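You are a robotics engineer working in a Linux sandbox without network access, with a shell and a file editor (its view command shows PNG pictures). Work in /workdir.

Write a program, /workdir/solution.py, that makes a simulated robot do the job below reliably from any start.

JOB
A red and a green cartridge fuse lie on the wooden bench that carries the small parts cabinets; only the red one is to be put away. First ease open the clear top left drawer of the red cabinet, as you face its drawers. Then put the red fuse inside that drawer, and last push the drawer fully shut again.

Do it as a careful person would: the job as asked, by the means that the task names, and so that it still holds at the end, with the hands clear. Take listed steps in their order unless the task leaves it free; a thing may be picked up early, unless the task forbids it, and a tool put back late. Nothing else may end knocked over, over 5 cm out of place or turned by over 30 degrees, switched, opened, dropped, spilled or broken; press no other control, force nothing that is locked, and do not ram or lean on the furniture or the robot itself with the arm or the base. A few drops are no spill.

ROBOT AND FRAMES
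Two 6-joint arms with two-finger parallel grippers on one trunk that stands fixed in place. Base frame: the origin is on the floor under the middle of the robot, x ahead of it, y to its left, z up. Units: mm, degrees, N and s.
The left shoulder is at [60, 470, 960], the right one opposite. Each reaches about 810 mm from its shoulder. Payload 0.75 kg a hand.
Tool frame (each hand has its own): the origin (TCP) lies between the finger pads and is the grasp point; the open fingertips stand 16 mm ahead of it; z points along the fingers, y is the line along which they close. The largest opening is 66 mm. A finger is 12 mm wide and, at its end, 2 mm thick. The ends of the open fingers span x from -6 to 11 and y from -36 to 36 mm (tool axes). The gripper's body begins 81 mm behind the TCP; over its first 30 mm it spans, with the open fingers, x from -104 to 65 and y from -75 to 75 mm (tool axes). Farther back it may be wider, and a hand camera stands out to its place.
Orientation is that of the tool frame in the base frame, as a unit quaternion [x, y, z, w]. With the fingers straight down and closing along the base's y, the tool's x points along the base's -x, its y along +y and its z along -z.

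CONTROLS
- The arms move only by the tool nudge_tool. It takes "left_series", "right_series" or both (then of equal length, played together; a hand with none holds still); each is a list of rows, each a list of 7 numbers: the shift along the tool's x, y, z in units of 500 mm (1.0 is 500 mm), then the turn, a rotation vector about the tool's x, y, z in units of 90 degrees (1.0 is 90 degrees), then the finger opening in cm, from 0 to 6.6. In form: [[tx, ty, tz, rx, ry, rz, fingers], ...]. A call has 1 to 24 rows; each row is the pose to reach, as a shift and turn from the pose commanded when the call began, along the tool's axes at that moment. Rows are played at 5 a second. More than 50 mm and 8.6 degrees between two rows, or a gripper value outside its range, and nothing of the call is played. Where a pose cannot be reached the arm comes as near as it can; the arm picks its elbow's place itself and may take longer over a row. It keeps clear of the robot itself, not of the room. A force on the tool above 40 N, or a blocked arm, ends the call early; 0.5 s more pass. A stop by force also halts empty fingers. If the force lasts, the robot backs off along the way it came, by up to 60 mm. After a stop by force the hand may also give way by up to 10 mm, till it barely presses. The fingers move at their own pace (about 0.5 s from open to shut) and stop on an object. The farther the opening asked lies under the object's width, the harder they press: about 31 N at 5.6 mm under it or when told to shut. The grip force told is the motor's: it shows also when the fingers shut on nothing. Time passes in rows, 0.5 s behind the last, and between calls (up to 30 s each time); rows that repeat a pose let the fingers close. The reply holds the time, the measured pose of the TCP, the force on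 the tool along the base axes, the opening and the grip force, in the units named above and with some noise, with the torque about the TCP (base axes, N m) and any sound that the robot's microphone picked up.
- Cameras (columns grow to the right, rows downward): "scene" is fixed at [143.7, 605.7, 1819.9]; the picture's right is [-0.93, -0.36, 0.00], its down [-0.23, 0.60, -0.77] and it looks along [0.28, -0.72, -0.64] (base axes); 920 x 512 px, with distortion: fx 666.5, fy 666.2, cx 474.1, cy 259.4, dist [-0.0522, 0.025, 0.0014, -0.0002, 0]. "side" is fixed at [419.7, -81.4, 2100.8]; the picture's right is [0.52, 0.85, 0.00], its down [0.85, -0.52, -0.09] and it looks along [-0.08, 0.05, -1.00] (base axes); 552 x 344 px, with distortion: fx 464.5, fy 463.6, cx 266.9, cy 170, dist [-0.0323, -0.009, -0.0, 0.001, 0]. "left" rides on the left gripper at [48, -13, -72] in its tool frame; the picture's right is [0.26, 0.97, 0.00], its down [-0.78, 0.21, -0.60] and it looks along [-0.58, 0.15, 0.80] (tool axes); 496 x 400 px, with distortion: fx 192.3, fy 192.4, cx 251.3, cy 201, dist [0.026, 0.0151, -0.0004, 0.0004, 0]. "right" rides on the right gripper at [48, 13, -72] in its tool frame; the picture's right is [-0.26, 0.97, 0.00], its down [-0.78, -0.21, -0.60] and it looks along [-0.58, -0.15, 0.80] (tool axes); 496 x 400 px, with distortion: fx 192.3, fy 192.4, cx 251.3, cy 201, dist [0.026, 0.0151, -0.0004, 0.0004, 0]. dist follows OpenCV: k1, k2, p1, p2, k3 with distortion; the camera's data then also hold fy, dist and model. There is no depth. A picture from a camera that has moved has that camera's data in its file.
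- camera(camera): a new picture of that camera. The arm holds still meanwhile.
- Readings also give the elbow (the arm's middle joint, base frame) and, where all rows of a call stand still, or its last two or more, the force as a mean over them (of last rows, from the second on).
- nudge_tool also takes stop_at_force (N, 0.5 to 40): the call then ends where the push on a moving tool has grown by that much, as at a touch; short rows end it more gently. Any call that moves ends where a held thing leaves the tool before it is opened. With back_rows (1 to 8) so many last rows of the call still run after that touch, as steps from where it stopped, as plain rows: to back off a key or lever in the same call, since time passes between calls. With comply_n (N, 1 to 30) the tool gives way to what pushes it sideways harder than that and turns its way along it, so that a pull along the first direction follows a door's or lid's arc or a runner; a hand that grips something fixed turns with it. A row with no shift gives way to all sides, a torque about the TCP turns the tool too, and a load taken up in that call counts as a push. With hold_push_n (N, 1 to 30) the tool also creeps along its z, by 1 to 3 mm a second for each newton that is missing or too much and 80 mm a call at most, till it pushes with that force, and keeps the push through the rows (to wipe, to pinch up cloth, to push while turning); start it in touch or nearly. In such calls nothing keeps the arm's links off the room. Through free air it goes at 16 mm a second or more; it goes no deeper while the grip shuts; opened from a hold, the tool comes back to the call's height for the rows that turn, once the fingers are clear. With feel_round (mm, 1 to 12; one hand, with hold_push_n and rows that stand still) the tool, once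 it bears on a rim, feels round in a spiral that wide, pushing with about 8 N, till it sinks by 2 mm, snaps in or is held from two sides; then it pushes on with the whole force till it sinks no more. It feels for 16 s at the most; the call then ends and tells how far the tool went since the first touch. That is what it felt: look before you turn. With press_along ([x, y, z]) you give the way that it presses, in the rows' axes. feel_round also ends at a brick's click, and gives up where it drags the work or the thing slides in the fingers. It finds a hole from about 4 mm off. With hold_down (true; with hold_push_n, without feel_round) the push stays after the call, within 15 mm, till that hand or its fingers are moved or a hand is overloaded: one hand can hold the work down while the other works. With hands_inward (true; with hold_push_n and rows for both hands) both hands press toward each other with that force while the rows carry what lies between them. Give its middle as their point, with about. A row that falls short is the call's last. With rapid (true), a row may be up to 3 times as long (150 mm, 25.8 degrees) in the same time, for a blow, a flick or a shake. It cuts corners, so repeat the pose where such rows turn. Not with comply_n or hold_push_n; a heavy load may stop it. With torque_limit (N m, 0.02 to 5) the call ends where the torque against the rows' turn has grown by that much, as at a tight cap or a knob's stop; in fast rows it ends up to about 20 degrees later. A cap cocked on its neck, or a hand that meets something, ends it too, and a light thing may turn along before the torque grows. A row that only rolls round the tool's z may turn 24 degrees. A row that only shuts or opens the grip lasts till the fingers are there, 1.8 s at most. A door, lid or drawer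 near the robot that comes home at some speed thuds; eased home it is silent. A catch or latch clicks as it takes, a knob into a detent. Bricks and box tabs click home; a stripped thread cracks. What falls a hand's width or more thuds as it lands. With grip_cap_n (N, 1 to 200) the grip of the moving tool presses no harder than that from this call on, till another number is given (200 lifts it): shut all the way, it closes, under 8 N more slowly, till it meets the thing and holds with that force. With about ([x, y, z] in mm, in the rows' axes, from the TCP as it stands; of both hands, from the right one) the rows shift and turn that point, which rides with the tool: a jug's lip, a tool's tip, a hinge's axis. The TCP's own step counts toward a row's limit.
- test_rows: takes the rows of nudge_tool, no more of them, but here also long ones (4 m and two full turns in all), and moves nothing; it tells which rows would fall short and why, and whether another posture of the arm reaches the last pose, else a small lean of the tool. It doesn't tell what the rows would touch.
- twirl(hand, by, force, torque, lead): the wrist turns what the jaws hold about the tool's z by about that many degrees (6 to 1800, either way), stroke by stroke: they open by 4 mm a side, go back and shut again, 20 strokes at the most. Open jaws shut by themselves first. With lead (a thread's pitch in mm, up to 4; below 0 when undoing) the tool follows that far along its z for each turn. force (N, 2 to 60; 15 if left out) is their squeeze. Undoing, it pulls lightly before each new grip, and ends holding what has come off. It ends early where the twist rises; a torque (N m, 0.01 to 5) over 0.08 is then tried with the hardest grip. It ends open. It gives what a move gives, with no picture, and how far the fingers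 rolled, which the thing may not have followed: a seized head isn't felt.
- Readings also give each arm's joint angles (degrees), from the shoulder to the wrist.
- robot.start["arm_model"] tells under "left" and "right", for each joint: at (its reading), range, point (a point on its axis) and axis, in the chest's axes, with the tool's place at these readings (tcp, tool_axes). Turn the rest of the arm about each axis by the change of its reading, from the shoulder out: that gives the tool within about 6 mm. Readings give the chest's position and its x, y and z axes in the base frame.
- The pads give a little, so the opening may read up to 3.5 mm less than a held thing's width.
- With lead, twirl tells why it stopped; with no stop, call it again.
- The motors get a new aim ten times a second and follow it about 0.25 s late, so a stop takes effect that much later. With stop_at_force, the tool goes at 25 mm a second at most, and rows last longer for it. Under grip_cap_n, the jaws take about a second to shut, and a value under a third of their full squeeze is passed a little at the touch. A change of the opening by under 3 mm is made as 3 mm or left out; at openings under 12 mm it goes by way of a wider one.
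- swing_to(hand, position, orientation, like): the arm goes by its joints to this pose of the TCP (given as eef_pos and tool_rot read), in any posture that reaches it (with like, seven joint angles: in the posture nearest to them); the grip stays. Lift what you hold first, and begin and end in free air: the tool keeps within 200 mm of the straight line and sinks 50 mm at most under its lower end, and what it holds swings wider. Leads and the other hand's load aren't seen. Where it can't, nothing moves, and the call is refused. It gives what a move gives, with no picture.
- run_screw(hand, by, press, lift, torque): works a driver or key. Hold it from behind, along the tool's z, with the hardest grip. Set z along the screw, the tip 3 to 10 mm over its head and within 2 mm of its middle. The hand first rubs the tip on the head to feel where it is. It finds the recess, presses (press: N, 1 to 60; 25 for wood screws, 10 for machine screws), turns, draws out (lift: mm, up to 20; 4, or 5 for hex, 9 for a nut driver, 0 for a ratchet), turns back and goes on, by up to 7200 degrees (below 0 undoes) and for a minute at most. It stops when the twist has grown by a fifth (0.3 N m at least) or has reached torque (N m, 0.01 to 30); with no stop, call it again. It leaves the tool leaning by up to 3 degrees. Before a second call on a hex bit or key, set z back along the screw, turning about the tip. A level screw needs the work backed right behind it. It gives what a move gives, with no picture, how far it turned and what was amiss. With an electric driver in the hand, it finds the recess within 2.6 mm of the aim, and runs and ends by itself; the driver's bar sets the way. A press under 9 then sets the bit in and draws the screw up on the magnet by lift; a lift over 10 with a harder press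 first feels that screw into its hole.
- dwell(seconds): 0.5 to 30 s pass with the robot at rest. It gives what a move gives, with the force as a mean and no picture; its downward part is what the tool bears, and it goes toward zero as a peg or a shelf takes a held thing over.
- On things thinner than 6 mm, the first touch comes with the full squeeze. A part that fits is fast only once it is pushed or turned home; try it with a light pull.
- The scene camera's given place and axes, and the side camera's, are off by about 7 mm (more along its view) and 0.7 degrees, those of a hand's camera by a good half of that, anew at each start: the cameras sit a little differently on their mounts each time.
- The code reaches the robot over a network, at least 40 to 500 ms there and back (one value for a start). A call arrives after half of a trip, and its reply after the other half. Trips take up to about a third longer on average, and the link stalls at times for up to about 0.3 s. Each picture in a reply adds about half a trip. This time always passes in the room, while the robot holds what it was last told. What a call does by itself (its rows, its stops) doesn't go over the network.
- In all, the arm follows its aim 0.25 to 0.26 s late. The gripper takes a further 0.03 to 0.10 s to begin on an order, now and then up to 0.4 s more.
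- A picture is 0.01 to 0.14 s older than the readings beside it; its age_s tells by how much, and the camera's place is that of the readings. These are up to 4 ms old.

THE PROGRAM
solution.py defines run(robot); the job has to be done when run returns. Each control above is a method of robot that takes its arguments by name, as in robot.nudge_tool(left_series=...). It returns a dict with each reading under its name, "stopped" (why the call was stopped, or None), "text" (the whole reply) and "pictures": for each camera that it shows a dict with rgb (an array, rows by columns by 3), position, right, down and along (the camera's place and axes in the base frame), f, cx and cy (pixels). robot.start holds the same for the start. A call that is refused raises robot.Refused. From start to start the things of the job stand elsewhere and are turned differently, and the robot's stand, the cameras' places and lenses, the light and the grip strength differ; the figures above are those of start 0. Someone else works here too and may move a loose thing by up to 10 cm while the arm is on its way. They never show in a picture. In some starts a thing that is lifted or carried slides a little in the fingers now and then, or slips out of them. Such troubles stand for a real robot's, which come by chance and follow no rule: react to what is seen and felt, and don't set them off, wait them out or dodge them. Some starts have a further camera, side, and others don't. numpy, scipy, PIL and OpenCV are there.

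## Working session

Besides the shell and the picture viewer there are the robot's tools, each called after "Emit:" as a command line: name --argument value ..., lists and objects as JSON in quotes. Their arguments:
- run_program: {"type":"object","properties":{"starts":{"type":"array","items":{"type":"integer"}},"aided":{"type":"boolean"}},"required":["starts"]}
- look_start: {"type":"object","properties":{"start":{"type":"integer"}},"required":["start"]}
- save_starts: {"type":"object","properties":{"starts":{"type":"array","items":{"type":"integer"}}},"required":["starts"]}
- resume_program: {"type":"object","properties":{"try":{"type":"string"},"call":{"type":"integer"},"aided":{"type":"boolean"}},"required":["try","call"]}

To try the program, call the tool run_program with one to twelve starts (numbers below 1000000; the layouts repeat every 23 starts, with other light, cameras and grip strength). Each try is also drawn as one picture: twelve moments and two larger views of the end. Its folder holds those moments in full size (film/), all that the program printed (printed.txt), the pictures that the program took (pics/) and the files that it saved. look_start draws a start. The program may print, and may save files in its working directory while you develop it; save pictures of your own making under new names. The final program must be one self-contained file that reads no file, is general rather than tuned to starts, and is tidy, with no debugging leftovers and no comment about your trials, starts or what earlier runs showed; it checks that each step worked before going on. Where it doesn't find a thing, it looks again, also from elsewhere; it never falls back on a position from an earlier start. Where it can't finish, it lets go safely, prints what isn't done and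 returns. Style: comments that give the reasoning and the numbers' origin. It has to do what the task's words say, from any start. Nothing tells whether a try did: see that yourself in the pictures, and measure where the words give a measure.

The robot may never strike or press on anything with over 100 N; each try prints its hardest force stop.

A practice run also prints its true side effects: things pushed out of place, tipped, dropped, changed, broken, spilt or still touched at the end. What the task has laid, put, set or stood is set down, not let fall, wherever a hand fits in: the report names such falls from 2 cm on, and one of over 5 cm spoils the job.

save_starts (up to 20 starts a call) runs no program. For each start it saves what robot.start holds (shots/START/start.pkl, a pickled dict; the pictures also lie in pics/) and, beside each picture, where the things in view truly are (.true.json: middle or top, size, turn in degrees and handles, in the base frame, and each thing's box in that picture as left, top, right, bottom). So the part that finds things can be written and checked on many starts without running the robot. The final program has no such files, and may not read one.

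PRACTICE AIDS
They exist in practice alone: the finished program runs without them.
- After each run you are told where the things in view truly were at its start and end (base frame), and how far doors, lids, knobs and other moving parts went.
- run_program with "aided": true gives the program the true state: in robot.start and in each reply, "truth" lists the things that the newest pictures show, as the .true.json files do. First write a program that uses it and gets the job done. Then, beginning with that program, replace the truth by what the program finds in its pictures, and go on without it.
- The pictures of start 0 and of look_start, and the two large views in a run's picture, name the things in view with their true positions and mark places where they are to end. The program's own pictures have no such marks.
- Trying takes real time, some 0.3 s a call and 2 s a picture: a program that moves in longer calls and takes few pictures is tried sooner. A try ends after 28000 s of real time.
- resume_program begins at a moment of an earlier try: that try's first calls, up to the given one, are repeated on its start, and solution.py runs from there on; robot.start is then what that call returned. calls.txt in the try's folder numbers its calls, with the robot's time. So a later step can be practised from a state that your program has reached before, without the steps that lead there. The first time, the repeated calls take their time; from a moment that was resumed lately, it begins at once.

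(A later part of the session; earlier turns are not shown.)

View /workdir/runs/015_start239/film.png

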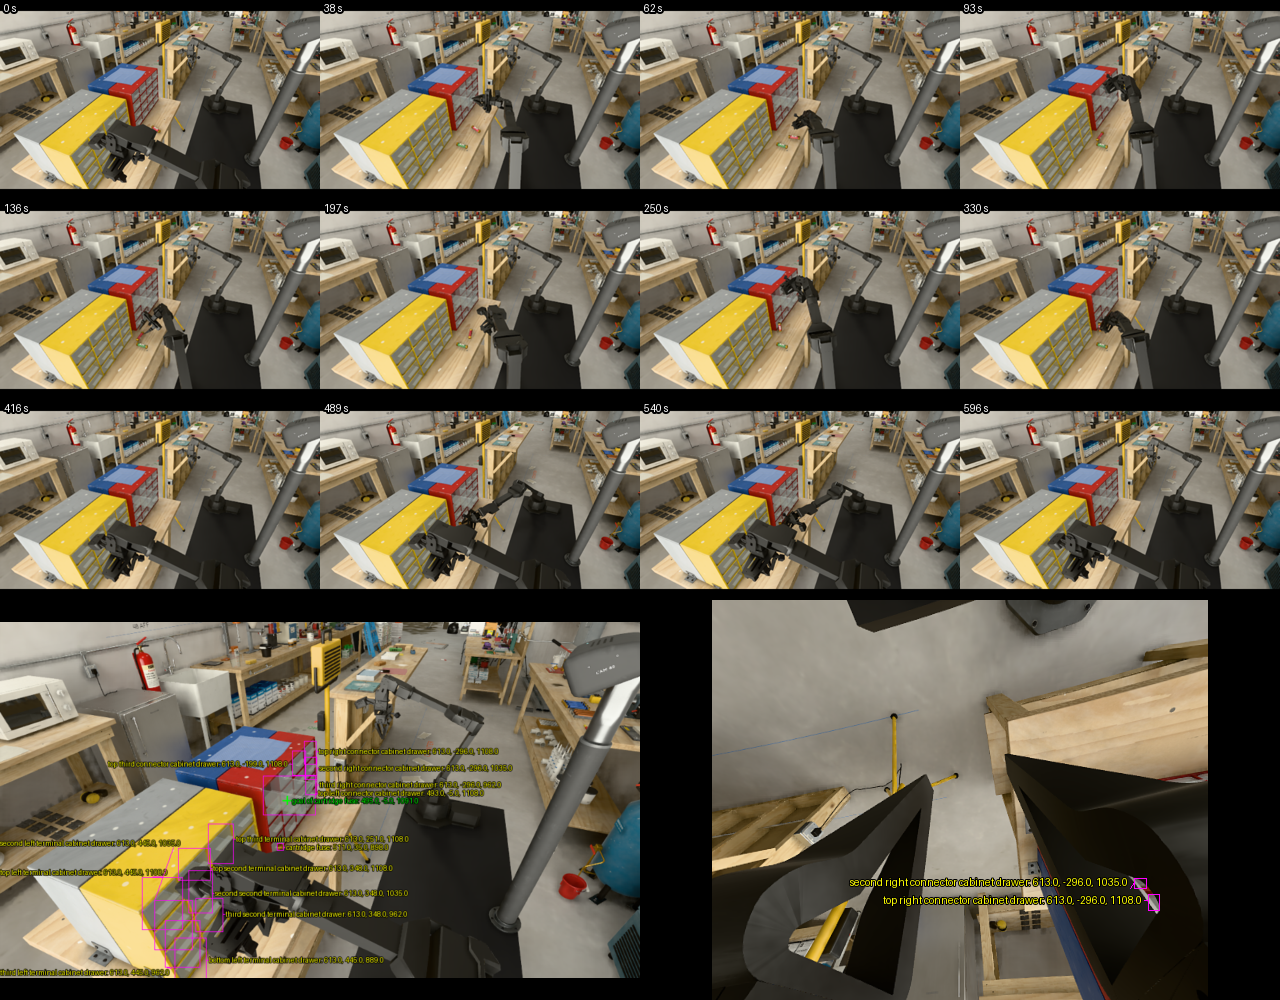

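```bash
cd /workdir; ls; ls dev; wc -l dev/p*.py; cat dev/p1_base.py
```

```text
__pycache__
dev
dev_v1
mock1.txt
pics
runs
shots
solution.py
start0
summ.py
summ2.py
v
an1.py
an2.py
an3.py
an4.py
an5.py
build.sh
common.py
e1.py
e10.py
e11.py
e12.py
e13.py
e2.py
e3.py
e4.py
ed.py
kin.py
lib0.py
m1.txt
m2.txt
mock.py
p0_debug.py
p1_base.py
p2_vision.py
p3_arm.py
p4_plan.py
p5_job.py
show.py
show2.py
show3.py
sum.py
t1.py
t10.py
t2.py
t3.py
t4.py
t5.py
t6.py
t7.py
t8.py
t9.py
vis0.py
   20 dev/p0_debug.py
  260 dev/p1_base.py
  306 dev/p2_vision.py
  363 dev/p3_arm.py
  188 dev/p4_plan.py
  378 dev/p5_job.py
 1515 total
"""Put the red cartridge fuse into the top left drawer of the red cabinet.

The arms are soft and their readings are off by millimetres and degrees, while the
fingers fit into the drawer with only a few millimetres to spare. So all work is
planned in the bench frame, which is fixed to the red cabinet, and a hand finds
its true pose in that frame by fitting the grid of drawers in its own picture.

Bench frame: the origin is in the cabinet's front face, behind the drawer's pull tab;
x points into the cabinet, y to the left, z up. Lengths are in mm, angles in radians.
"""
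import cv2
import numpy as np
from scipy.ndimage import map_coordinates
from scipy.optimize import least_squares
from scipy.spatial.transform import Rotation

DEG = np.pi / 180
RNG = np.random.default_rng(0)

# The furniture, measured in pictures that were rectified on the grid of drawers.
PITCH_Y, PITCH_Z = 97.0, 73.0           # from one drawer to the next
CELL_Y, CELL_TOP, CELL_BOTTOM = 45.0, 28.0, -37.0   # a drawer's opening in the frame
CABINET_LOW = np.array([0.0, -344.0, -263.0])       # the red cabinet's corners
CABINET_HIGH = np.array([158.0, 53.0, 37.0])
YELLOW_Y = 450.0                        # the yellow twin is bolted down this far left
BENCH_Z, BENCH_FRONT, BENCH_RIGHT, BENCH_LEFT = -263.0, -190.0, -395.0, 557.0
BENCH_HEIGHT = 860.0                    # of its top over the floor
DRAWER_FRONT = -3.0                     # a shut drawer stands proud of the frame
TAB_DEPTH, TAB_HALF = 17.0, 29.0        # its pull tab, a level plate 2.6 thick
DRAWER_HALF, DRAWER_WALL = 44.0, 2.5
DRAWER_FLOOR, DRAWER_RIM, DRAWER_TRAVEL = -32.0, 27.0, 125.0
FUSE_HALF, FUSE_RADIUS = 38.0, 10.0     # over the brass caps
BODY_HALF, BODY_RADIUS = 26.7, 8.5      # the coloured part between them

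# The hand (tool frame), measured in side views. Each row is a section of a finger:
# z, least x, greatest x, and its thickness outward from half the opening.
FINGER = np.array([[16, -2, 8, 1.5], [0, -7.5, 12, 8], [-20, -14, 20, 16],
                   [-40, -20, 34, 24], [-50, -21, 34, 26], [-78, -17, 27, 26]])
TIP = np.array([3.0, 0.0, 16.0])        # midway between the fingertips
WIDE_OPEN = 66.0


class Trouble(Exception):
    """A step that could not be done."""


# ---------------------------------------------------------------- small tools

def unit(v):
    v = np.asarray(v, float)
    return v / np.maximum(np.linalg.norm(v, axis=-1, keepdims=True), 1e-9)


def turn(axis, angle):
    """Rotation matrices about x, y or z (axis 0, 1, 2) for an array of angles."""
    angle = np.asarray(angle, float)
    i, j = (axis + 1) % 3, (axis + 2) % 3
    m = np.zeros(angle.shape + (3, 3))
    m[..., axis, axis] = 1
    m[..., i, i] = m[..., j, j] = np.cos(angle)
    m[..., j, i] = np.sin(angle)
    m[..., i, j] = -np.sin(angle)
    return m


def flip(m):
    return np.swapaxes(m, -1, -2)


def apply(m, v):
    return (m @ np.asarray(v, float)[..., None])[..., 0]


def rotvec(m):
    return Rotation.from_matrix(m).as_rotvec()


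def matrix(v):
    return Rotation.from_rotvec(v).as_matrix()


def lack(value, wanted):
    """By how much a value falls short."""
    return np.maximum(wanted - value, 0)


def lattice(*sides):
    """All points of a regular grid; each side is (first, last, count)."""
    grids = np.meshgrid(*[np.linspace(*side) for side in sides])
    return np.stack(grids, -1).reshape(-1, len(sides))


def search(score, start, spread, rounds, keep=20):
    """Maximise score(candidates, scale) by sampling ever closer round the best ones.

    spread holds standard deviations, or is a Cholesky factor; rounds lists
    (number of samples, share of the spread). Returns the best and its score.
    """
    best = np.atleast_2d(np.asarray(start, float))
    spread = np.asarray(spread, float)
    spread = np.diag(spread) if spread.ndim == 1 else spread
    for count, scale in rounds:
        steps = scale * RNG.normal(size=(count, best.shape[1])) @ spread.T
        tried = np.r_[best, best[RNG.integers(len(best), size=count)] + steps]
        values = np.concatenate([score(part, scale) for part in
                                 np.array_split(tried, 1 + len(tried) // 1000)])
        best = tried[np.argsort(-values)[:keep]]
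    return best[0], float(values.max())


# ---------------------------------------------------------------- kinematics

class Linkage:
    """An arm as waist, shoulder, elbow and a roll-pitch-roll wrist, in closed form.

    Poses are measured from the shoulder, along the base's axes. With all angles zero
    the arm lies stretched along x. Only the posture with the elbow up and the wrist
    pitched down is used, so that no path crosses the wrist's singularity.
    """
    TOOL = np.array([[0, 0, 1], [0, 1, 0], [-1, 0, 0]], float)

    def __init__(self, start, name):
        model = start["arm_model"][name]
        real = [0, 1, 3, 4, 5, 6]       # the third of the seven joints is rigid
        chest = np.array(start["chest axes"], float).T
        points = np.array(model["point"])[real] @ chest.T
        axes = np.array(model["axis"])[real] @ chest.T
        tcp = chest @ model["tcp"]
        self.shoulder = points[1] + start["chest position"]
        self.upper, self.fore, self.hand = np.linalg.norm(
            [points[2] - points[1], points[4] - points[2], tcp - points[4]], axis=1)
        tool = chest @ np.array(model["tool_axes"]).T
        q = self.inverse(tcp - points[1], tool)[0]
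        side = turn(2, q[0])[:, 1]
        own = np.array([[0, 0, 1], side, side, points[4] - points[2], side, tool[:, 2]])
        sign = np.sign((own * axes).sum(1))[:, None]
        room = (np.array(model["range"]) - np.array(model["at"])[:, None])[real] * DEG
        self.low, self.high = np.sort(q[:, None] + sign * room, axis=1).T
        self.low[2], self.low[4] = 0.0, 5 * DEG

    def forward(self, q):
        """TCP, tool axes, elbow and wrist for joint angles (..., 6)."""
        waist = turn(2, q[..., 0])
        fore = waist @ turn(1, q[..., 1] + q[..., 2])
        elbow = self.upper * (waist @ turn(1, q[..., 1]))[..., 0]
        wrist = elbow + self.fore * fore[..., 0]
        axes = fore @ turn(0, q[..., 3]) @ turn(1, q[..., 4]) @ turn(0, q[..., 5]) @ self.TOOL
        return wrist + self.hand * axes[..., 2], axes, elbow, wrist

    def inverse(self, tcp, axes):
        """Joint angles, and how much farther the wrist could reach (below 0: too far)."""
        wrist = tcp - self.hand * axes[..., 2]
        far = np.linalg.norm(wrist, axis=-1)
        a, b = self.upper, self.fore
        bend = np.arccos(np.clip((far ** 2 - a * a - b * b) / (2 * a * b), -1, 1))
        waist = np.arctan2(wrist[..., 1], wrist[..., 0])
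        lift = -np.arcsin(wrist[..., 2] / far) - np.arctan2(b * np.sin(bend), a + b * np.cos(bend))
        m = flip(turn(2, waist) @ turn(1, lift + bend)) @ axes @ self.TOOL.T
        q = np.stack([waist, lift, bend, np.arctan2(m[..., 1, 0], -m[..., 2, 0]),
                      np.arccos(np.clip(m[..., 0, 0], -1, 1)),
                      np.arctan2(m[..., 0, 1], m[..., 0, 2])], -1)
        return q, a + b - far

    def slack(self, q):
        """The least distance of any joint but the elbow from its limits."""
        return np.delete(np.minimum(q - self.low, self.high - q), 2, axis=-1).min(-1)


# ---------------------------------------------------------------- obstacles

def hand_balls(name, opening, spacing):
    """The hand as balls (x, y, z, radius) in the tool frame.

    The edges of the fingers and of the rail they run on are strings of points, with
    the given spacing.
    """
    z = np.linspace(16, -78, int(94 / spacing) + 2)
    low, high, thick = (np.interp(-z, -FINGER[:, 0], FINGER[:, k]) for k in (1, 2, 3))
    balls = [np.c_[x, side * (opening / 2 + thick), z, 0 * z]
             for x in (low, high) for side in (-1, 1)]
    y = np.linspace(-75, 75, int(150 / spacing) + 2)
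    balls += [np.c_[x + 0 * y, y, 0 * y - 78, 0 * y] for x in (-20, 26)]
    balls.append([[x, side * 75, -100, 0] for x in (-20, 33) for side in (-1, 1)])
    lens = 13 if name == "right" else -13
    balls.append([[55, lens, -82, 15], [38, lens, -88, 9]])            # the camera in use
    balls.append([[x, side * 8, z, 21] for x, z in ((-90, -120), (-72, -126))
                  for side in (-1, 1)] + [[-45, 0, -126, 14]])         # the large camera
    balls.append([[-3, 0, z, 36] for z in (-122, -150, -178, -205)])   # motor and wrist
    return np.vstack(balls)


def box(x, y, z):
    return np.array([x, y, z], float).T


class Room:
    """What the arms must keep off, as boxes in the bench frame, and the green fuse."""

    def __init__(self):
        self.travel = 0.0       # how far the drawer stands out
        self.green = None       # the green fuse, once it has been seen

    def walls(self, hollow):
        """The cabinets and the drawer: as its walls if hollow, else as a solid block."""
        front, inner = -self.travel, DRAWER_HALF - DRAWER_WALL
        tab, tall = front - TAB_DEPTH, (DRAWER_FLOOR - 3, DRAWER_RIM)
        cabinets = box((0, 330), (CABINET_LOW[1], CABINET_HIGH[1] + YELLOW_Y),
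                       (BENCH_Z, CABINET_HIGH[2]))
        if hollow:
            # The walls are thickened outward, so that none fits between two balls.
            return [cabinets, box((tab, front + DRAWER_WALL), (-60, 60), tall),
                    box((tab, 0), (inner, 60), tall), box((tab, 0), (-60, -inner), tall)]
        all_tabs = box((-TAB_DEPTH, 0), (-3 * PITCH_Y - TAB_HALF, YELLOW_Y + TAB_HALF),
                       (-3 * PITCH_Z - 2, 2))
        return [cabinets, all_tabs,
                box((front + DRAWER_FRONT, 0), (-DRAWER_HALF, DRAWER_HALF), tall),
                box((tab, front), (-TAB_HALF, TAB_HALF), (-2, 2))]


# The bench's level is kept everywhere: the arms' stand is nearly as high.
BENCH = box((-2000, 2000), (-2000, 2000), (-2000, BENCH_Z))


def gap_to_box(points, radii, block):
    """The least gap between balls (..., n, 3) and a box; below 0 inside it."""
    out = [np.maximum(np.float32(a) - points[..., k], points[..., k] - np.float32(b))
           for k, (a, b) in enumerate(block.T)]
    deep = np.minimum(np.maximum(np.maximum(out[0], out[1]), out[2]), 0)
    return (np.sqrt(sum(np.maximum(d, 0) ** 2 for d in out)) + deep - radii).min(-1)


def gap_to_fuse(points, radii, fuse):
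    """The least gap between balls (..., n, 3) and a fuse that lies on the bench."""
    if fuse is None:
        return np.full(points.shape[:-2], 1000.0)
    offset = points - fuse.middle
    along = np.clip(offset @ fuse.axis, 4 - FUSE_HALF, FUSE_HALF - 4)
    apart = np.linalg.norm(offset - along[..., None] * fuse.axis, axis=-1)
    return (apart - FUSE_RADIUS - 1 - radii).min(-1)


class Fuse:
    """A fuse's middle and the direction of its length."""

    def __init__(self, middle, axis):
        self.middle, self.axis = np.asarray(middle, float), unit(axis)

    @classmethod
    def on_bench(cls, x, y, yaw):
        return cls([x, y, BENCH_Z + FUSE_RADIUS], [np.cos(yaw), np.sin(yaw), 0])

    @property
    def yaw(self):
        return np.arctan2(self.axis[1], self.axis[0])

    def balls(self):
        along = np.linspace(3 - FUSE_HALF, FUSE_HALF - 3, 8)[:, None]
        return np.c_[self.middle + along * self.axis, np.full(8, FUSE_RADIUS)]
```

```bash
cd /workdir; cat dev/p2_vision.py
```

```text
# ---------------------------------------------------------------- seeing

class View:
    """A picture, its lens, and its camera's pose (place, axes) in some frame."""

    def __init__(self, picture):
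        self.rgb = np.asarray(picture["rgb"])[..., :3].astype(np.float32)
        self.place = np.array(picture["position"], float)
        self.axes = Rotation.from_matrix(np.column_stack(
            [picture["right"], picture["down"], picture["along"]])).as_matrix()
        self.focus = (picture["f"], picture.get("fy", picture["f"]))
        self.centre = (picture["cx"], picture["cy"])
        self.dist = np.array(picture.get("dist", np.zeros(5)), float)
        r, g, b = np.moveaxis(cv2.GaussianBlur(self.rgb, (0, 0), 0.6), -1, 0)
        top = np.maximum(np.maximum(r, g), b) + 25      # 25 keeps dark noise colourless
        # Wood, brass and yellow have more green than blue, which counts against red.
        self.red = (r - g - np.maximum(g - b, 0)) / top
        self.green = (g - np.maximum(r, b)) / top
        self.yellow = (np.minimum(r, g) - b) / top
        self.warm = (r - b) / top                       # both cabinets' paint

    def pixels(self, local):
        """Pixels of points in the camera's own axes, and which are in the picture."""
        depth = np.maximum(local[..., 2], 1)
        x, y = local[..., 0] / depth, local[..., 1] / depth
        rr = np.minimum(x * x + y * y, 3.5)
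        k1, k2, p1, p2, k3 = self.dist
        radial = 1 + rr * (k1 + rr * (k2 + rr * k3))
        u = self.centre[0] + self.focus[0] * (x * radial + 2 * p1 * x * y + p2 * (rr + 2 * x * x))
        v = self.centre[1] + self.focus[1] * (y * radial + 2 * p2 * x * y + p1 * (rr + 2 * y * y))
        rows, columns = self.red.shape
        seen = (depth > 10) & (rr < 3.5) & (u > 1) & (u < columns - 2) & (v > 1) & (v < rows - 2)
        return np.stack([u, v], -1), seen

    def project(self, points, place=None, axes=None):
        if place is None:
            place, axes = self.place, self.axes
        return self.pixels((points - place[..., None, :]) @ axes)

    def sample(self, image, points, place=None, axes=None):
        """An image's values at the points (0 outside it), and which points are in it."""
        uv, seen = self.project(points, place, axes)
        at = np.where(seen[..., None], uv + 0.5, 0).astype(int)
        return image[at[..., 1], at[..., 0]] * seen, seen


def smooth_at(image, uv):
    return map_coordinates(image, [uv[..., 1], uv[..., 0]], order=1, mode="nearest")


def step(value, low, high):
    return np.clip((value - low) / (high - low), 0, 1)


def hidden_by(block, place, points):
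    """Whether the sight lines from place to the points pass through a box."""
    ray = points - place[..., None, :]
    ray = np.where(np.abs(ray) < 1e-6, 1e-6, ray)
    a, b = ((corner - place)[..., None, :] / ray for corner in block)
    enter, leave = np.minimum(a, b).max(-1), np.maximum(a, b).min(-1)
    return (enter < leave) & (leave > 0), enter


def cell_outlines(shift):
    """Points on the outlines of a cabinet's 16 openings, and the normals into the frame."""
    outline = [((0, y, z), (0, 0, n)) for y in np.linspace(-36, 36, 5)
               for z, n in ((CELL_TOP, 1), (CELL_BOTTOM, -1))]
    outline += [((0, n * CELL_Y, z), (0, n, 0)) for n in (1, -1)
                for z in np.linspace(CELL_BOTTOM + 9, CELL_TOP - 9, 4)]
    points, normals = np.array(outline, float).swapaxes(0, 1)
    cells = np.array([(0, shift - PITCH_Y * j, -PITCH_Z * i) for i in range(4) for j in range(4)])
    return (cells[:, None] + points).reshape(-1, 3), np.tile(normals, (16, 1))


RED_OUTLINES = cell_outlines(0.0)
BOTH_OUTLINES = tuple(map(np.vstack, zip(RED_OUTLINES, cell_outlines(YELLOW_Y))))


def cabinet_score(view, place, axes):
    """How well the red cabinet's shape fits a picture, for many poses of the camera."""
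    low, high = CABINET_LOW, CABINET_HIGH
    red = step(view.red, 0.2, 0.4)
    near_red = cv2.dilate(red, np.ones((3, 3), np.uint8))
    across, deep = (low[1] + 8, high[1] - 8, 9), (8, high[0] - 8, 4)
    tall = (low[2] + 8, high[2] - 8, 5)
    points, normals = (a[::7] for a in RED_OUTLINES)
    faces = [(red, lattice(deep, across, (high[2], high[2], 1)), place[:, 2] > high[2]),
             (red, lattice(deep, (high[1], high[1], 1), tall), place[:, 1] > high[1]),
             (red, lattice(deep, (low[1], low[1], 1), tall), place[:, 1] < low[1]),
             (near_red, points + 3.5 * normals, place[:, 0] < 0),
             (-red, points - 22 * normals, place[:, 0] < 0)]
    total = sum(view.sample(image, spots, place, axes)[0].sum(-1) * facing
                for image, spots, facing in faces)
    # Points 12 mm outside the box's edges must not be red, unless the box is in line.
    shell = lattice(*[(a - 12, b + 12, n) for a, b, n in zip(low, high, (4, 7, 5))])
    shell = shell[((shell < low) | (shell > high)).sum(1) > 1]
    in_line = hidden_by((low, high), place, shell)[0]
    return total - 1.5 * (view.sample(red, shell, place, axes)[0] * ~in_line).sum(-1)


def fit_grid(view, pose_of, mean, cov):
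    """Fit the drawers' openings in a picture.

    pose_of maps states to the camera's (place, axes) in the bench frame; mean and cov
    say what is known of the state. Returns the new mean and cov and the number of
    edge points that fit, or None where too little of the grid is seen.
    """
    root = np.linalg.cholesky(cov)
    points, normals = BOTH_OUTLINES
    near = view.project(points, *pose_of(mean))[1]
    if near.sum() < 30:
        return None
    # Coarse: the bars lie on paint and the drawers beside them don't. Paint is warmer
    # than its surroundings, which also tells it from the evenly warm wood.
    paint = (view.warm > 0.38) & (view.warm - cv2.erode(view.warm, np.ones((9, 9), np.uint8)) > 0.25)
    away = cv2.distanceTransform((~paint).astype(np.uint8), cv2.DIST_L2, 3)
    some = np.flatnonzero(near)[::max(1, int(near.sum()) // 90)]
    bars, cells = points[some] + 3.5 * normals[some], points[some] - 20 * normals[some]

    def score(states, scale):
        closeness = np.exp(-away / (2.5 + 5 * scale))
        pose = pose_of(states)
        bar, bar_seen = view.sample(closeness, bars, *pose)
        cell, cell_seen = view.sample(closeness, cells, *pose)
        unlikely = (np.linalg.solve(root, (states - mean).T) ** 2).sum(0)
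        return ((bar - cell) * (bar_seen & cell_seen)).sum(1) - 0.2 * unlikely

    state = search(score, mean, root, ((4000, 1.0), (2000, 0.3), (1500, 0.12)), keep=40)[0]

    # Fine: find the step from drawer to paint across each outline, and fit to those.
    for reach in (5.0, 3.5, 2.5):
        pose = pose_of(state)
        uv, seen = view.project(points, *pose)
        along = view.project(points + np.cross(normals, [1, 0, 0]), *pose)[0] - uv
        outward = view.project(points + normals, *pose)[0] - uv
        across = unit(along[:, ::-1] * [1, -1])
        per_mm = (across * outward).sum(1)
        across *= np.sign(per_mm)[:, None]
        offsets = np.arange(-reach - 1, reach + 1.01, 0.25)
        profile = smooth_at(view.warm, uv[:, None] + across[:, None] * offsets[:, None])
        rise = profile[:, 8:] - profile[:, :-8]
        peak, each = rise.argmax(1), np.arange(len(uv))
        # Where the 7 mm bars are under 2 px wide, their two edges melt into one.
        good = (seen & (np.abs(per_mm) > 0.28) & (peak > 0) & (peak < rise.shape[1] - 1)
                & (rise[each, peak] > 0.15) & (profile[each, peak + 8] > 0.33))
        if good.sum() < 25:
            return None
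        found = (uv + across * offsets[peak + 4, None])[good]
        spots, across = points[good], across[good]

        def misfit(z):
            off = ((view.project(spots, *pose_of(mean + root @ z))[0] - found) * across).sum(1)
            # Cauchy loss; neighbouring points err alike, so each counts as 1 px of noise.
            return np.r_[np.sign(off) * 0.7 * np.sqrt(np.log1p((off / 0.7) ** 2)), z]

        fit = least_squares(misfit, np.linalg.solve(root, state - mean), method="lm")
        state = mean + root @ fit.x
    fitting = int((np.abs(fit.fun[:len(spots)]) < 0.75).sum())
    if fitting < max(25, 0.6 * len(spots)):
        return None
    return state, root @ np.linalg.inv(fit.jac.T @ fit.jac) @ root.T, fitting


def finger_outline(opening):
    """Points on the fingertips' outline as the hand's camera sees it, and its directions."""
    edges = [((8, 0.3, 16), (-2, 0, 16), 5), ((-2, 0, 16), (-12.3, 2.9, -14), 12),
             ((8, 1.8, 16), (12.1, 10, -4), 10)]
    points, directions = [], []
    for side in (1, -1):
        for a, b, count in edges:
            a, b = ((np.array(end) + [0, opening / 2, 0]) * [1, side, 1] for end in (a, b))
            points += [a + (b - a) * (k + 0.5) / count for k in range(count)]
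            directions += [unit(b - a)] * count
    return np.array(points), np.array(directions)


def fit_mount(shots, place, axes):
    """The hand camera's true place in the tool frame, from the dark fingertips' outline.

    shots lists (view, opening); place and axes are the given mount. The given place is
    off by about 4 mm; the error of the axes (0.4 degrees) is under 1 mm at the tips.
    """
    prepared = []
    for view, opening in shots:
        points, directions = finger_outline(opening)
        uv = view.project(points, place, axes)[0]
        across = unit((view.project(points + directions, place, axes)[0] - uv)[:, ::-1] * [1, -1])
        middles = np.repeat([half.mean(0) for half in np.split(uv, 2)], len(uv) // 2, axis=0)
        across *= np.sign(((uv - middles) * across).sum(1))[:, None]
        light = np.log(cv2.GaussianBlur(view.rgb.max(2), (0, 0), 1.0) + 20)
        prepared.append((view, points, across, light))

    def score(places, scale):
        total = 0
        for view, points, across, light in prepared:
            uv, gap = view.project(points, places, axes)[0], (0.8 + 2.2 * scale) * across
            total += np.clip(smooth_at(light, uv + gap) - smooth_at(light, uv - gap), -0.1, 0.5).mean(1)
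        return total

    return search(score, place, [5, 5, 5], ((5000, 1.0), (1200, 0.25), (600, 0.08)))[0]


def find_cabinet(views):
    """The bench frame in the base frame, as (origin, yaw), or None."""
    def score(poses, _):
        origin = np.c_[poses[:, :2], np.full(len(poses), BENCH_HEIGHT - BENCH_Z)]
        back = turn(2, -poses[:, 2])
        return sum(cabinet_score(view, apply(back, view.place - origin), back @ view.axes)
                   for view in views)

    # Anywhere within the arms' reach, with the drawers more or less toward the robot.
    seeds = np.array([(x, y, yaw) for x in range(300, 900, 25) for y in range(-700, 701, 25)
                      for yaw in np.arange(-2, 3) * 15 * DEG])
    (x, y, yaw), value = search(score, seeds, [15, 15, 6 * DEG],
                                ((0, 1.0), (1500, 1.0), (1000, 0.3), (500, 0.1)))
    if value < 25:
        return None
    return np.array([x, y, BENCH_HEIGHT - BENCH_Z]), yaw


def fuse_axes(states):
    """The direction of a fuse whose state is (x, y, z, yaw, pitch)."""
    yaw, pitch = states[..., 3], states[..., 4]
    return np.stack([np.cos(pitch) * np.cos(yaw), np.cos(pitch) * np.sin(yaw), np.sin(pitch)], -1)


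def fit_fuse(view, paint, seeds, sigma, place=None, axes=None):
    """Fit a fuse's coloured body; returns the Fuse, or None where no fuse fits.

    paint tells from 0 to 1 how much each pixel has the body's colour. seeds are first
    guesses of the state; sigma says how far from their mean it may well lie.
    """
    if place is None:
        place, axes = view.place, view.axes
    brass = step(view.yellow, 0.25, 0.45)
    # The white label covers the middle 30 mm, so the colour is sought beside it.
    along, ends, across = (-23, -20, -17, 17, 20, 23), (-1, 1), (-5, 0, 5)

    def evidence(states, scale):
        middle, axis = states[:, None, :3], fuse_axes(states)[:, None]
        side = unit(np.cross(axis, middle - place))
        toward = np.cross(axis, side)
        # The outline is probed just inside and just outside: 1.2 px, or more at first.
        pixel = np.linalg.norm(states[0, :3] - place) / view.focus[0]
        margin = min(1.2 * pixel + 3 * scale, 4.5)

        def mean_on(image, spots):
            s, t = np.array(spots, float).T[..., None]
            rise = np.sqrt(np.maximum(BODY_RADIUS ** 2 - t * t, 0))
            uv, seen = view.project(middle + s * axis + t * side + rise * toward, place, axes)
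            return (smooth_at(image, uv) * seen).mean(1)

        inside, outside = (mean_on(paint, [(s, e * (BODY_RADIUS + m)) for s in along for e in ends]
                                   + [(e * (BODY_HALF + m), t) for t in across for e in ends])
                           for m in (-margin, margin))
        caps = mean_on(brass, [(e * (BODY_HALF + 5), t) for t in across for e in ends])
        return inside - outside, caps

    def score(states, scale):
        body, caps = evidence(states, scale)
        return body + 0.2 * caps - 0.02 * (((states - seeds.mean(0)) / sigma) ** 2).sum(1)

    spread = np.minimum(sigma, [7, 7, 7, 12 * DEG, 12 * DEG])
    state = search(score, seeds, spread,
                   ((0, 1.0), (1200, 1.0), (800, 0.4), (600, 0.15), (400, 0.06)))[0]
    fuse = Fuse(state[:3], fuse_axes(state))
    body, caps = evidence(state[None], 0.5)
    whole = view.project(fuse.balls()[:, :3], place, axes)[1].all()
    LAST.append((round(float(body[0]), 2), round(float(caps[0]), 2), bool(whole))); FITS.append(fuse)  #DEBUG
    # A half hidden fuse scores 0.5, and a bar of the red cabinet has no brass at its ends.
    return fuse if whole and body[0] > 0.55 and caps[0] > 0.15 else None


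def paint_of(view, colour):
    """The ramps lie halfway between the wood's value and the fuse's."""
    return step(view.red, 0.12, 0.42) if colour == "red" else step(view.green, -0.02, 0.15)


def find_lying(view, colour, xs, ys, floor):
    """A fuse that lies level on a floor, with its middle in the ranges xs and ys."""
    paint = paint_of(view, colour)
    spots = lattice(*[(a, b, int((b - a) / 5) + 1) for a, b in (xs, ys)],
                    (floor + FUSE_RADIUS, floor + FUSE_RADIUS, 1))
    spots = spots[view.sample(paint, spots)[0] > 0.5]
    if floor < DRAWER_FLOOR:
        spots = spots[~hidden_by((CABINET_LOW - 5, CABINET_HIGH + 5), view.place, spots)[0]]
    if len(spots) < 5:
        return None
    seeds = np.array([[*spot, yaw, 0] for spot in spots[::1 + len(spots) // 500]
                      for yaw in np.arange(8) * np.pi / 8])
    return fit_fuse(view, paint, seeds, np.array([1e4, 1e4, 6, 1e4, 0.5 * DEG]))


def find_on_bench(view, colour):
    return find_lying(view, colour, (BENCH_FRONT - 20, -10), (BENCH_RIGHT, BENCH_LEFT), BENCH_Z)


def find_held(view, expected, lens, lens_axes):
    """The red fuse in the tool frame; it may have slid or swung between the fingers."""
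    x, y, z = expected.axis * np.sign(expected.axis[0])
    seeds = lattice((-20, 20, 11), (0, 0, 1), (-12, 12, 7), (0, 0, 1), (-0.45, 0.45, 7))
    seeds += [*expected.middle, np.arctan2(y, x), np.arcsin(z)]
    sigma = np.array([15, 2, 10, 8 * DEG, 15 * DEG])
    return fit_fuse(view, paint_of(view, "red"), seeds, sigma, lens, lens_axes)
```

```bash
cd /workdir; cat dev/p3_arm.py
```

```text
# ---------------------------------------------------------------- an arm

# With the elbow bent less than this, the arm's height is erratic: by 6 mm at 16 degrees.
STEADY_BEND = 26 * DEG


def pose_at(stance):
    """TCP and tool axes of stances (x, y, z, yaw, lean, roll).

    With the angles at zero the fingers point down and the hand's camera is ahead of
    them, along x. Lean lifts the fingers toward the heading, yaw; roll is about it.
    """
    stance = np.asarray(stance, float)
    yaw, lean, roll = np.moveaxis(stance[..., 3:], -1, 0)
    return stance[..., :3], turn(2, yaw) @ turn(0, roll) @ turn(1, -lean) @ np.diag([1, -1, -1])


def shifted(stance, by):
    by = np.asarray(by, float)
    return stance + np.concatenate([by, 0 * by], -1)


class Arm:
    """One arm: what it reads, where its hand truly is, and how it is moved."""

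    # A joint that is to turn less than this is left alone: about 0.5 mm at the TCP.
    STILL = np.array([0.05, 0.05, 0.07, 0.15, 0.15, 0.3]) * DEG
    # The readings' errors: the task gives 2 to 6 degrees at the hand, but only some
    # millimetres at its tips, so most of it must lie in the wrist.
    OFFSET_SIGMA = np.array([0.6, 0.6, 0.8, 2.8, 2.0, 2.8]) * DEG

    def __init__(self, robot, name, room):
        self.robot, self.name, self.room = robot, name, room
        self.link = Linkage(robot.start, name)
        self.side = np.sign(self.link.shoulder[1])
        self.note(robot.start)
        self.home = self.reading
        # Where the joints were last sent, the command that takes them there, and the
        # small shift of the TCP that makes up for what the model of their lag misses.
        self.aim = self.command = self.commanded_pose = None
        self.trim = np.zeros(3)
        self.opening, self.held = WIDE_OPEN, None
        # The state: true joint angles minus readings, and the shoulder's place.
        self.state, self.cov = np.r_[np.zeros(6), self.link.shoulder], None
        self.fitted_at, self.located = self.reading, False
        view = View(robot.start["pictures"][name])
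        tcp, axes = self.link.forward(self.reading)[:2]
        self.given_lens = (view.place - self.link.shoulder - tcp) @ axes
        self.lens, self.lens_axes = self.given_lens, axes.T @ view.axes
        self.first_shot = view, self.width

    def note(self, reply):
        tcp = np.array(reply[self.name + "_eef_pos"]) - self.link.shoulder
        axes = Rotation.from_quat(reply[self.name + "_tool_rot"]).as_matrix()
        self.reading = self.link.inverse(tcp, axes)[0]
        self.angles = list(reply[self.name + "_joint angles"])
        self.width = reply[self.name + "_gripper_width"]

    # ------------------------------------------------------------ where it is

    def set_bench(self, origin, yaw):
        """Work in the bench frame, which the fixed cameras give to 18 mm and 1.5 degrees."""
        x, y, z = (self.link.shoulder - origin) @ turn(2, yaw)
        self.state = np.r_[-yaw, np.zeros(5), x, y, z]
        swing = np.r_[-1, np.zeros(5), y, -x, 0] * 1.5 * DEG
        self.cov = np.diag(np.r_[self.OFFSET_SIGMA, 18, 18, 8]) ** 2 + np.outer(swing, swing)
        self.fitted_at = self.reading

    def pose(self, states=None):
        """The true TCP and tool axes in the bench frame."""
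        states = self.state if states is None else states
        tcp, axes = self.link.forward(self.reading + states[..., :6])[:2]
        return tcp + states[..., 6:], axes

    def lens_pose(self, states):
        tcp, axes = self.pose(states)
        return tcp + axes @ self.lens, axes @ self.lens_axes

    def picture(self):
        """A new picture; the reading is renewed from it, since the joints creep."""
        view = View(self.robot.camera(camera=self.name)["pictures"][self.name])
        axes = view.axes @ self.lens_axes.T
        tcp = view.place - axes @ self.given_lens - self.link.shoulder
        self.reading = self.link.inverse(tcp, axes)[0]
        return view

    def learn_mount(self, view):
        """Find the camera's true place from this picture and the start's."""
        shots = [self.first_shot, (view, self.width)]
        self.lens = fit_mount(shots, self.given_lens, self.lens_axes)

    def locate(self, view):
        """Correct the state on the grid of drawers and give the view its true pose."""
        # The errors change with posture: by up to their own size over a quarter turn.
        share = min(np.abs(self.reading - self.fitted_at).max() / (90 * DEG) + 0.05, 1)
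        cov = self.cov + np.diag(np.r_[share * self.OFFSET_SIGMA, 0.5, 0.5, 0.5]) ** 2
        fit = fit_grid(view, self.lens_pose, self.state, cov)
        before = self.pose()  #DEBUG
        self.located = fit is not None
        if self.located:
            self.state, self.cov, self.fitted_at = fit[0], fit[1], self.reading
        view.place, view.axes = self.lens_pose(self.state)
        debug_look(self, view, before, fit)  #DEBUG
        return view

    def look(self):
        return self.locate(self.picture())

    def fix(self):
        """Look till the true pose is known; from farther back more drawers are in view."""
        for _ in range(4):
            view = self.look()
            if self.located:
                return view
            tcp, axes = self.pose()
            self.move(self.link.inverse(tcp + [-20, 0, 10] - self.state[6:], axes)[0], 12)
        raise Trouble("the %s hand can't make out the drawers" % self.name)

    # ------------------------------------------------------------ what it can do

    def joints(self, stances):
        """True joint angles for stances, and their strain: 0 where all is in easy reach."""
        tcp, axes = pose_at(stances)
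        q, spare = self.link.inverse(tcp - self.state[6:], axes)
        return q, lack(spare, 7) + self.cramp(q)

    def cramp(self, q):
        """By how many degrees a joint is nearer than 8 to its limit."""
        return lack(self.link.slack(q - self.state[:6]) / DEG, 8)

    def shape(self, opening, spacing):
        balls = hand_balls(self.name, opening, spacing)
        return balls if self.held is None else np.r_[balls, self.held.balls()]

    def gaps(self, q, balls, hollow=False, landing=False):
        """The gaps (..., k) from the fingers and from the rest of the arm to each obstacle.

        When landing, the fingers and what they hold may touch the bench.
        """
        tcp, axes, elbow, wrist = self.link.forward(q)
        forearm = wrist[..., None, :] + np.linspace(0.1, 1, 6)[:, None] * (elbow - wrist)[..., None, :]
        points = np.concatenate([tcp[..., None, :] + balls[:, :3] @ flip(axes), forearm], -2)
        points = (points + self.state[6:]).astype(np.float32)
        radii = np.r_[balls[:, 3], np.full(6, 38)].astype(np.float32)
        front = np.r_[balls[:, 2] > -70, np.zeros(6, bool)]
        found = []
        for group, lands in ((front, landing), (~front, False)):
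            part = points[..., group, :], radii[group]
            blocks = self.room.walls(hollow) + ([] if lands else [BENCH])
            found += [gap_to_box(*part, block) for block in blocks]
            found.append(gap_to_fuse(*part, self.room.green))
        return np.stack(found, -1)

    # ------------------------------------------------------------ moving

    def lag(self, q):
        """Each joint's sag under gravity, and half the band in which friction holds it.

        Both grow with the load. The numbers are fitted to commands and readings in free
        air, and leave about 1 mm of error at the TCP where plain commands leave 30.
        """
        _, axes, elbow, wrist = self.link.forward(q)
        lever = (self.link.upper * np.cos(q[1]) + 0.4 * self.link.fore * np.cos(q[1] + q[2])) / 1000
        twist = np.cross(axes[:, 2], unit(wrist - elbow))[2]
        sag = np.array([0, 0.32 + 3.94 * lever, 0.41, 0.37 * twist, 0, 0])
        half = np.array([0.12, 0.53 + 2.45 * lever, 0.43, 0.15, 0.12, 0.14])
        return sag * DEG, half * DEG

    def sync(self):
        """Command the pose that the arm has: rows count from the commanded pose, which
        isn't told, and is unknown at the start and after a stop."""
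        self.aim, self.trim = self.reading, np.zeros(3)
        self.command = self.aim - self.lag(self.aim)[0]
        self.commanded_pose = tcp, axes = self.link.forward(self.command)[:2]
        try:
            self.note(self.robot.swing_to(
                hand=self.name, position=(tcp + self.link.shoulder).tolist(),
                orientation=Rotation.from_matrix(axes).as_quat().tolist(), like=self.angles))
        except self.robot.Refused:
            print("  SYNC REFUSED")  #DEBUG
            self.command = self.reading
            self.commanded_pose = self.link.forward(self.reading)[:2]

    def send(self, commands):
        """Play joint commands as rows of nudge_tool; False where a call was stopped."""
        for part in np.array_split(commands, 1 + (len(commands) - 1) // 24):
            start, start_axes = self.commanded_pose
            tcp, axes = self.link.forward(part)[:2]
            tcp += self.trim
            rows = np.c_[(tcp - start) @ start_axes / 500, rotvec(start_axes.T @ axes) / (90 * DEG),
                         np.full(len(part), self.opening / 10)]
            reply = self.robot.nudge_tool(**{self.name + "_series": rows.tolist()})
            self.note(reply)
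            self.force = np.array(reply[self.name + "_contact_force"])  #DEBUG
            self.command, self.commanded_pose = part[-1], (tcp[-1], axes[-1])
            if self.width < 10:     # the fuse's body reads 15 mm or more
                if self.held is not None: print("  LOST at", self.pose()[0].round())  #DEBUG
                self.held = None
            if reply["stopped"]:
                print("  STOPPED", reply["stopped"], self.pose()[0].round())  #DEBUG
                say("  STOPPED", reply["stopped"][:70], self.pose()[0], self.force, self.reading / DEG)  #DEBUG
                self.sync()
                return False
        return True

    def rows_between(self, a, b, pace):
        """Joint rows from a to b, in steps of at most pace mm and pace / 6 degrees."""
        tcp, axes = self.link.forward(np.linspace(a, b, 9))[:2]
        shift = np.linalg.norm(np.diff(tcp, axis=0), axis=1).max()
        spin = np.linalg.norm(rotvec(flip(axes[:-1]) @ axes[1:]), axis=1).max() / DEG
        return list(np.linspace(a, b, 2 + int(8 * max(shift, 6 * spin) / pace))[1:])

    def move(self, path, pace=28.0, touch=False):
        """Go through true joint angles at pace mm a row; False where a force stopped that.

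        Each joint's command leads by its lag, which turns over with its direction. It
        ends in the middle of the friction band, where the joint doesn't creep. What is
        missed in free air, that is without touch, goes into the trim.
        """
        if self.command is None:
            self.sync()
        path, loaded, rows = np.atleast_2d(path), self.held is not None, [self.command]
        for goal in path - self.state[:6]:
            goal[2] = max(goal[2], 8 * DEG)     # never quite stretched
            way = np.sign(goal - self.aim) * (np.abs(goal - self.aim) > self.STILL)
            for row in self.rows_between(self.aim, goal, pace):
                sag, half = self.lag(row)
                rows.append(row - sag + way * half)
            self.aim = np.where(way == 0, self.aim, goal)
        stride = rows[-1] - rows[-2] if len(rows) > 2 else 0
        rows[-1:] = [rows[-1] - share * stride for share in (0.45, 0.15, 0, 0, 0)]     # eases in
        rows.append(self.aim - sag)
        commands = [row for a, b in zip(rows, rows[1:]) for row in self.rows_between(a, b, 40)]
        if self.send(np.array(commands)):
            missed = self.link.forward(self.aim)[0] - self.link.forward(self.reading)[0]
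            debug_move(self, way, touch, missed)  #DEBUG
            if not touch and self.aim[2] > STEADY_BEND:
                self.trim = np.clip(self.trim + 0.35 * missed, -5, 5)
            return True
        if loaded and self.held is None:    # the fuse slipped out; the way is still good
            nearest = np.abs(path - self.state[:6] - self.reading).max(1).argmin()
            return self.move(path[nearest:], pace, touch)
        return False

    def follow(self, stances, pace, touch=False):
        return self.move(self.joints(np.array(stances))[0], pace, touch)

    def grip(self, opening):
        """Open or shut the fingers with the arm at rest; returns the width reached."""
        self.opening = opening
        if opening > 0:
            self.held = None
        for _ in range(2):      # a stop by force also halts the fingers
            if self.send(np.tile(self.command, (3, 1))):
                break
        return self.width

    def miss(self, stance):
        """How far the hand is from a stance; a degree counts as 1 mm, as at the fingers' root."""
        (tcp, axes), (goal, goal_axes) = self.pose(), pose_at(stance)
        return max(np.linalg.norm(tcp - goal), np.linalg.norm(rotvec(axes.T @ goal_axes)) / DEG)

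    def settle(self, stance, within, pace=12.0):
        """Go straight to a stance nearby, correcting till it is met."""
        for _ in range(4):
            if self.miss(stance) < within:
                break
            if not self.follow(stance, pace):
                return False
        return self.miss(stance) < within + 2.5

    def sink(self, stance):
        """Come down the last millimetres to a stance's height, by the shoulder alone.

        A nearly straight arm's height is erratic when shoulder and elbow work against
        each other, while the shoulder alone moves it surely.
        """
        goal = self.joints(stance)[0]
        per_mm = np.eye(6)[1] / np.linalg.norm(stance[:2] - self.state[6:8])
        for over in (6, 3, 0, -3):
            free = self.move(goal - over * per_mm, 5, touch=True)
            if not free or self.pose()[0][2] < stance[2] + 2:
                return

    def feel(self, stance, direction, reach, stride):
        """Step on from a stance until something holds the hand back; returns whether it did.

        Friction hides forces under 15 N from the readings. But the arm gives by 1 mm for
        2 to 4 N, so it tells of a light touch when the hand makes less than half a stride
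        and is behind by a whole one, on top of its usual error of 1 mm.
        """
        behind, before = (stride + 1) * max(STEADY_BEND / self.aim[2], 1) ** 1.5, np.inf
        for distance in np.arange(0, reach, stride):
            goal = shifted(stance, distance * np.array(direction))
            if not self.follow(goal, 6, touch=True):
                return True
            short = (goal[:3] - self.pose()[0]) @ direction
            if short > max(behind, before + stride / 2):
                return True
            before = short
        return False

    def route(self, goal):
        """A path to true joint angles round all obstacles.

        The straight line in joint space is bent by three sine waves a joint. A fuse is
        carried over the bench, so that it can't fall to the floor if it slips.
        """
        start = self.reading + self.state[:6]
        balls = self.shape(max(self.opening, self.width), 32)
        spread = np.outer([1, 0.5, 0.25], [8, 10, 14, 12, 12, 20]).ravel() * DEG

        def paths(bends, count):
            t = np.linspace(0, 1, count + 1)[:, None]
            waves = np.sin(np.pi * t * [1, 2, 3])
            return start + t * (goal - start) + waves @ bends.reshape(-1, 3, 6)

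        def score(bends, _):
            q = paths(bends, 20)
            tcp = self.link.forward(q)[0]
            cost = crowding(self.gaps(q, balls), 35)
            cost += 30 * (self.cramp(q) ** 2 + lack(q[..., 2] / DEG, 15) ** 2)
            if self.held is not None:
                cost += 0.1 * lack(tcp[..., 0] + self.state[6], BENCH_FRONT + 50) ** 2
            # Costs count by the way gone, or it would pay to leap through an obstacle.
            gone = np.linalg.norm(np.gradient(tcp, axis=1), axis=-1) + 10
            return -(cost * gone).sum(1) / 600 - 0.02 * gone.sum(1) - 4 * ((bends / spread) ** 2).sum(1)

        for effort in (0, 1, 2, 4, 6):
            bends = np.zeros(18)
            if effort:
                rounds = [(100 * effort, scale) for scale in np.geomspace(1.0, 0.04, 11)]
                bends = search(score, bends, spread * effort ** 0.5, rounds, keep=6)[0]
            path = paths(bends, 120)[0]
            gaps = self.gaps(path, balls).min(-1)
            # The path keeps 15 mm off, except close to ends that lie nearer than that.
            near_end = np.minimum(gaps[0] + np.arange(121), gaps[-1] + np.arange(121)[::-1]) - 5
            wanted = np.minimum(near_end, 15 if effort else 35)
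            if (gaps > wanted).all() and self.cramp(path).max() < 7:
                debug_route(self, effort, gaps, bends, path)  #DEBUG
                return path[::6][1:] if effort else path[-1:]
        raise Trouble("the %s arm found no free way" % self.name)

    def travel(self, goal):
        """After a stop the hand first checks where it is, and then tries a new route."""
        for _ in range(3):
            if self.move(self.route(goal)):
                return
            self.look()
        raise Trouble("something blocks the %s arm" % self.name)

    def go(self, stance):
        self.travel(self.joints(stance)[0])

    def go_home(self):
        if np.abs(self.reading - self.home).max() > 5 * DEG:
            self.travel(self.home + self.state[:6])


def crowding(gaps, wanted):
    return (lack(gaps, wanted) ** 2).sum(-1)
```

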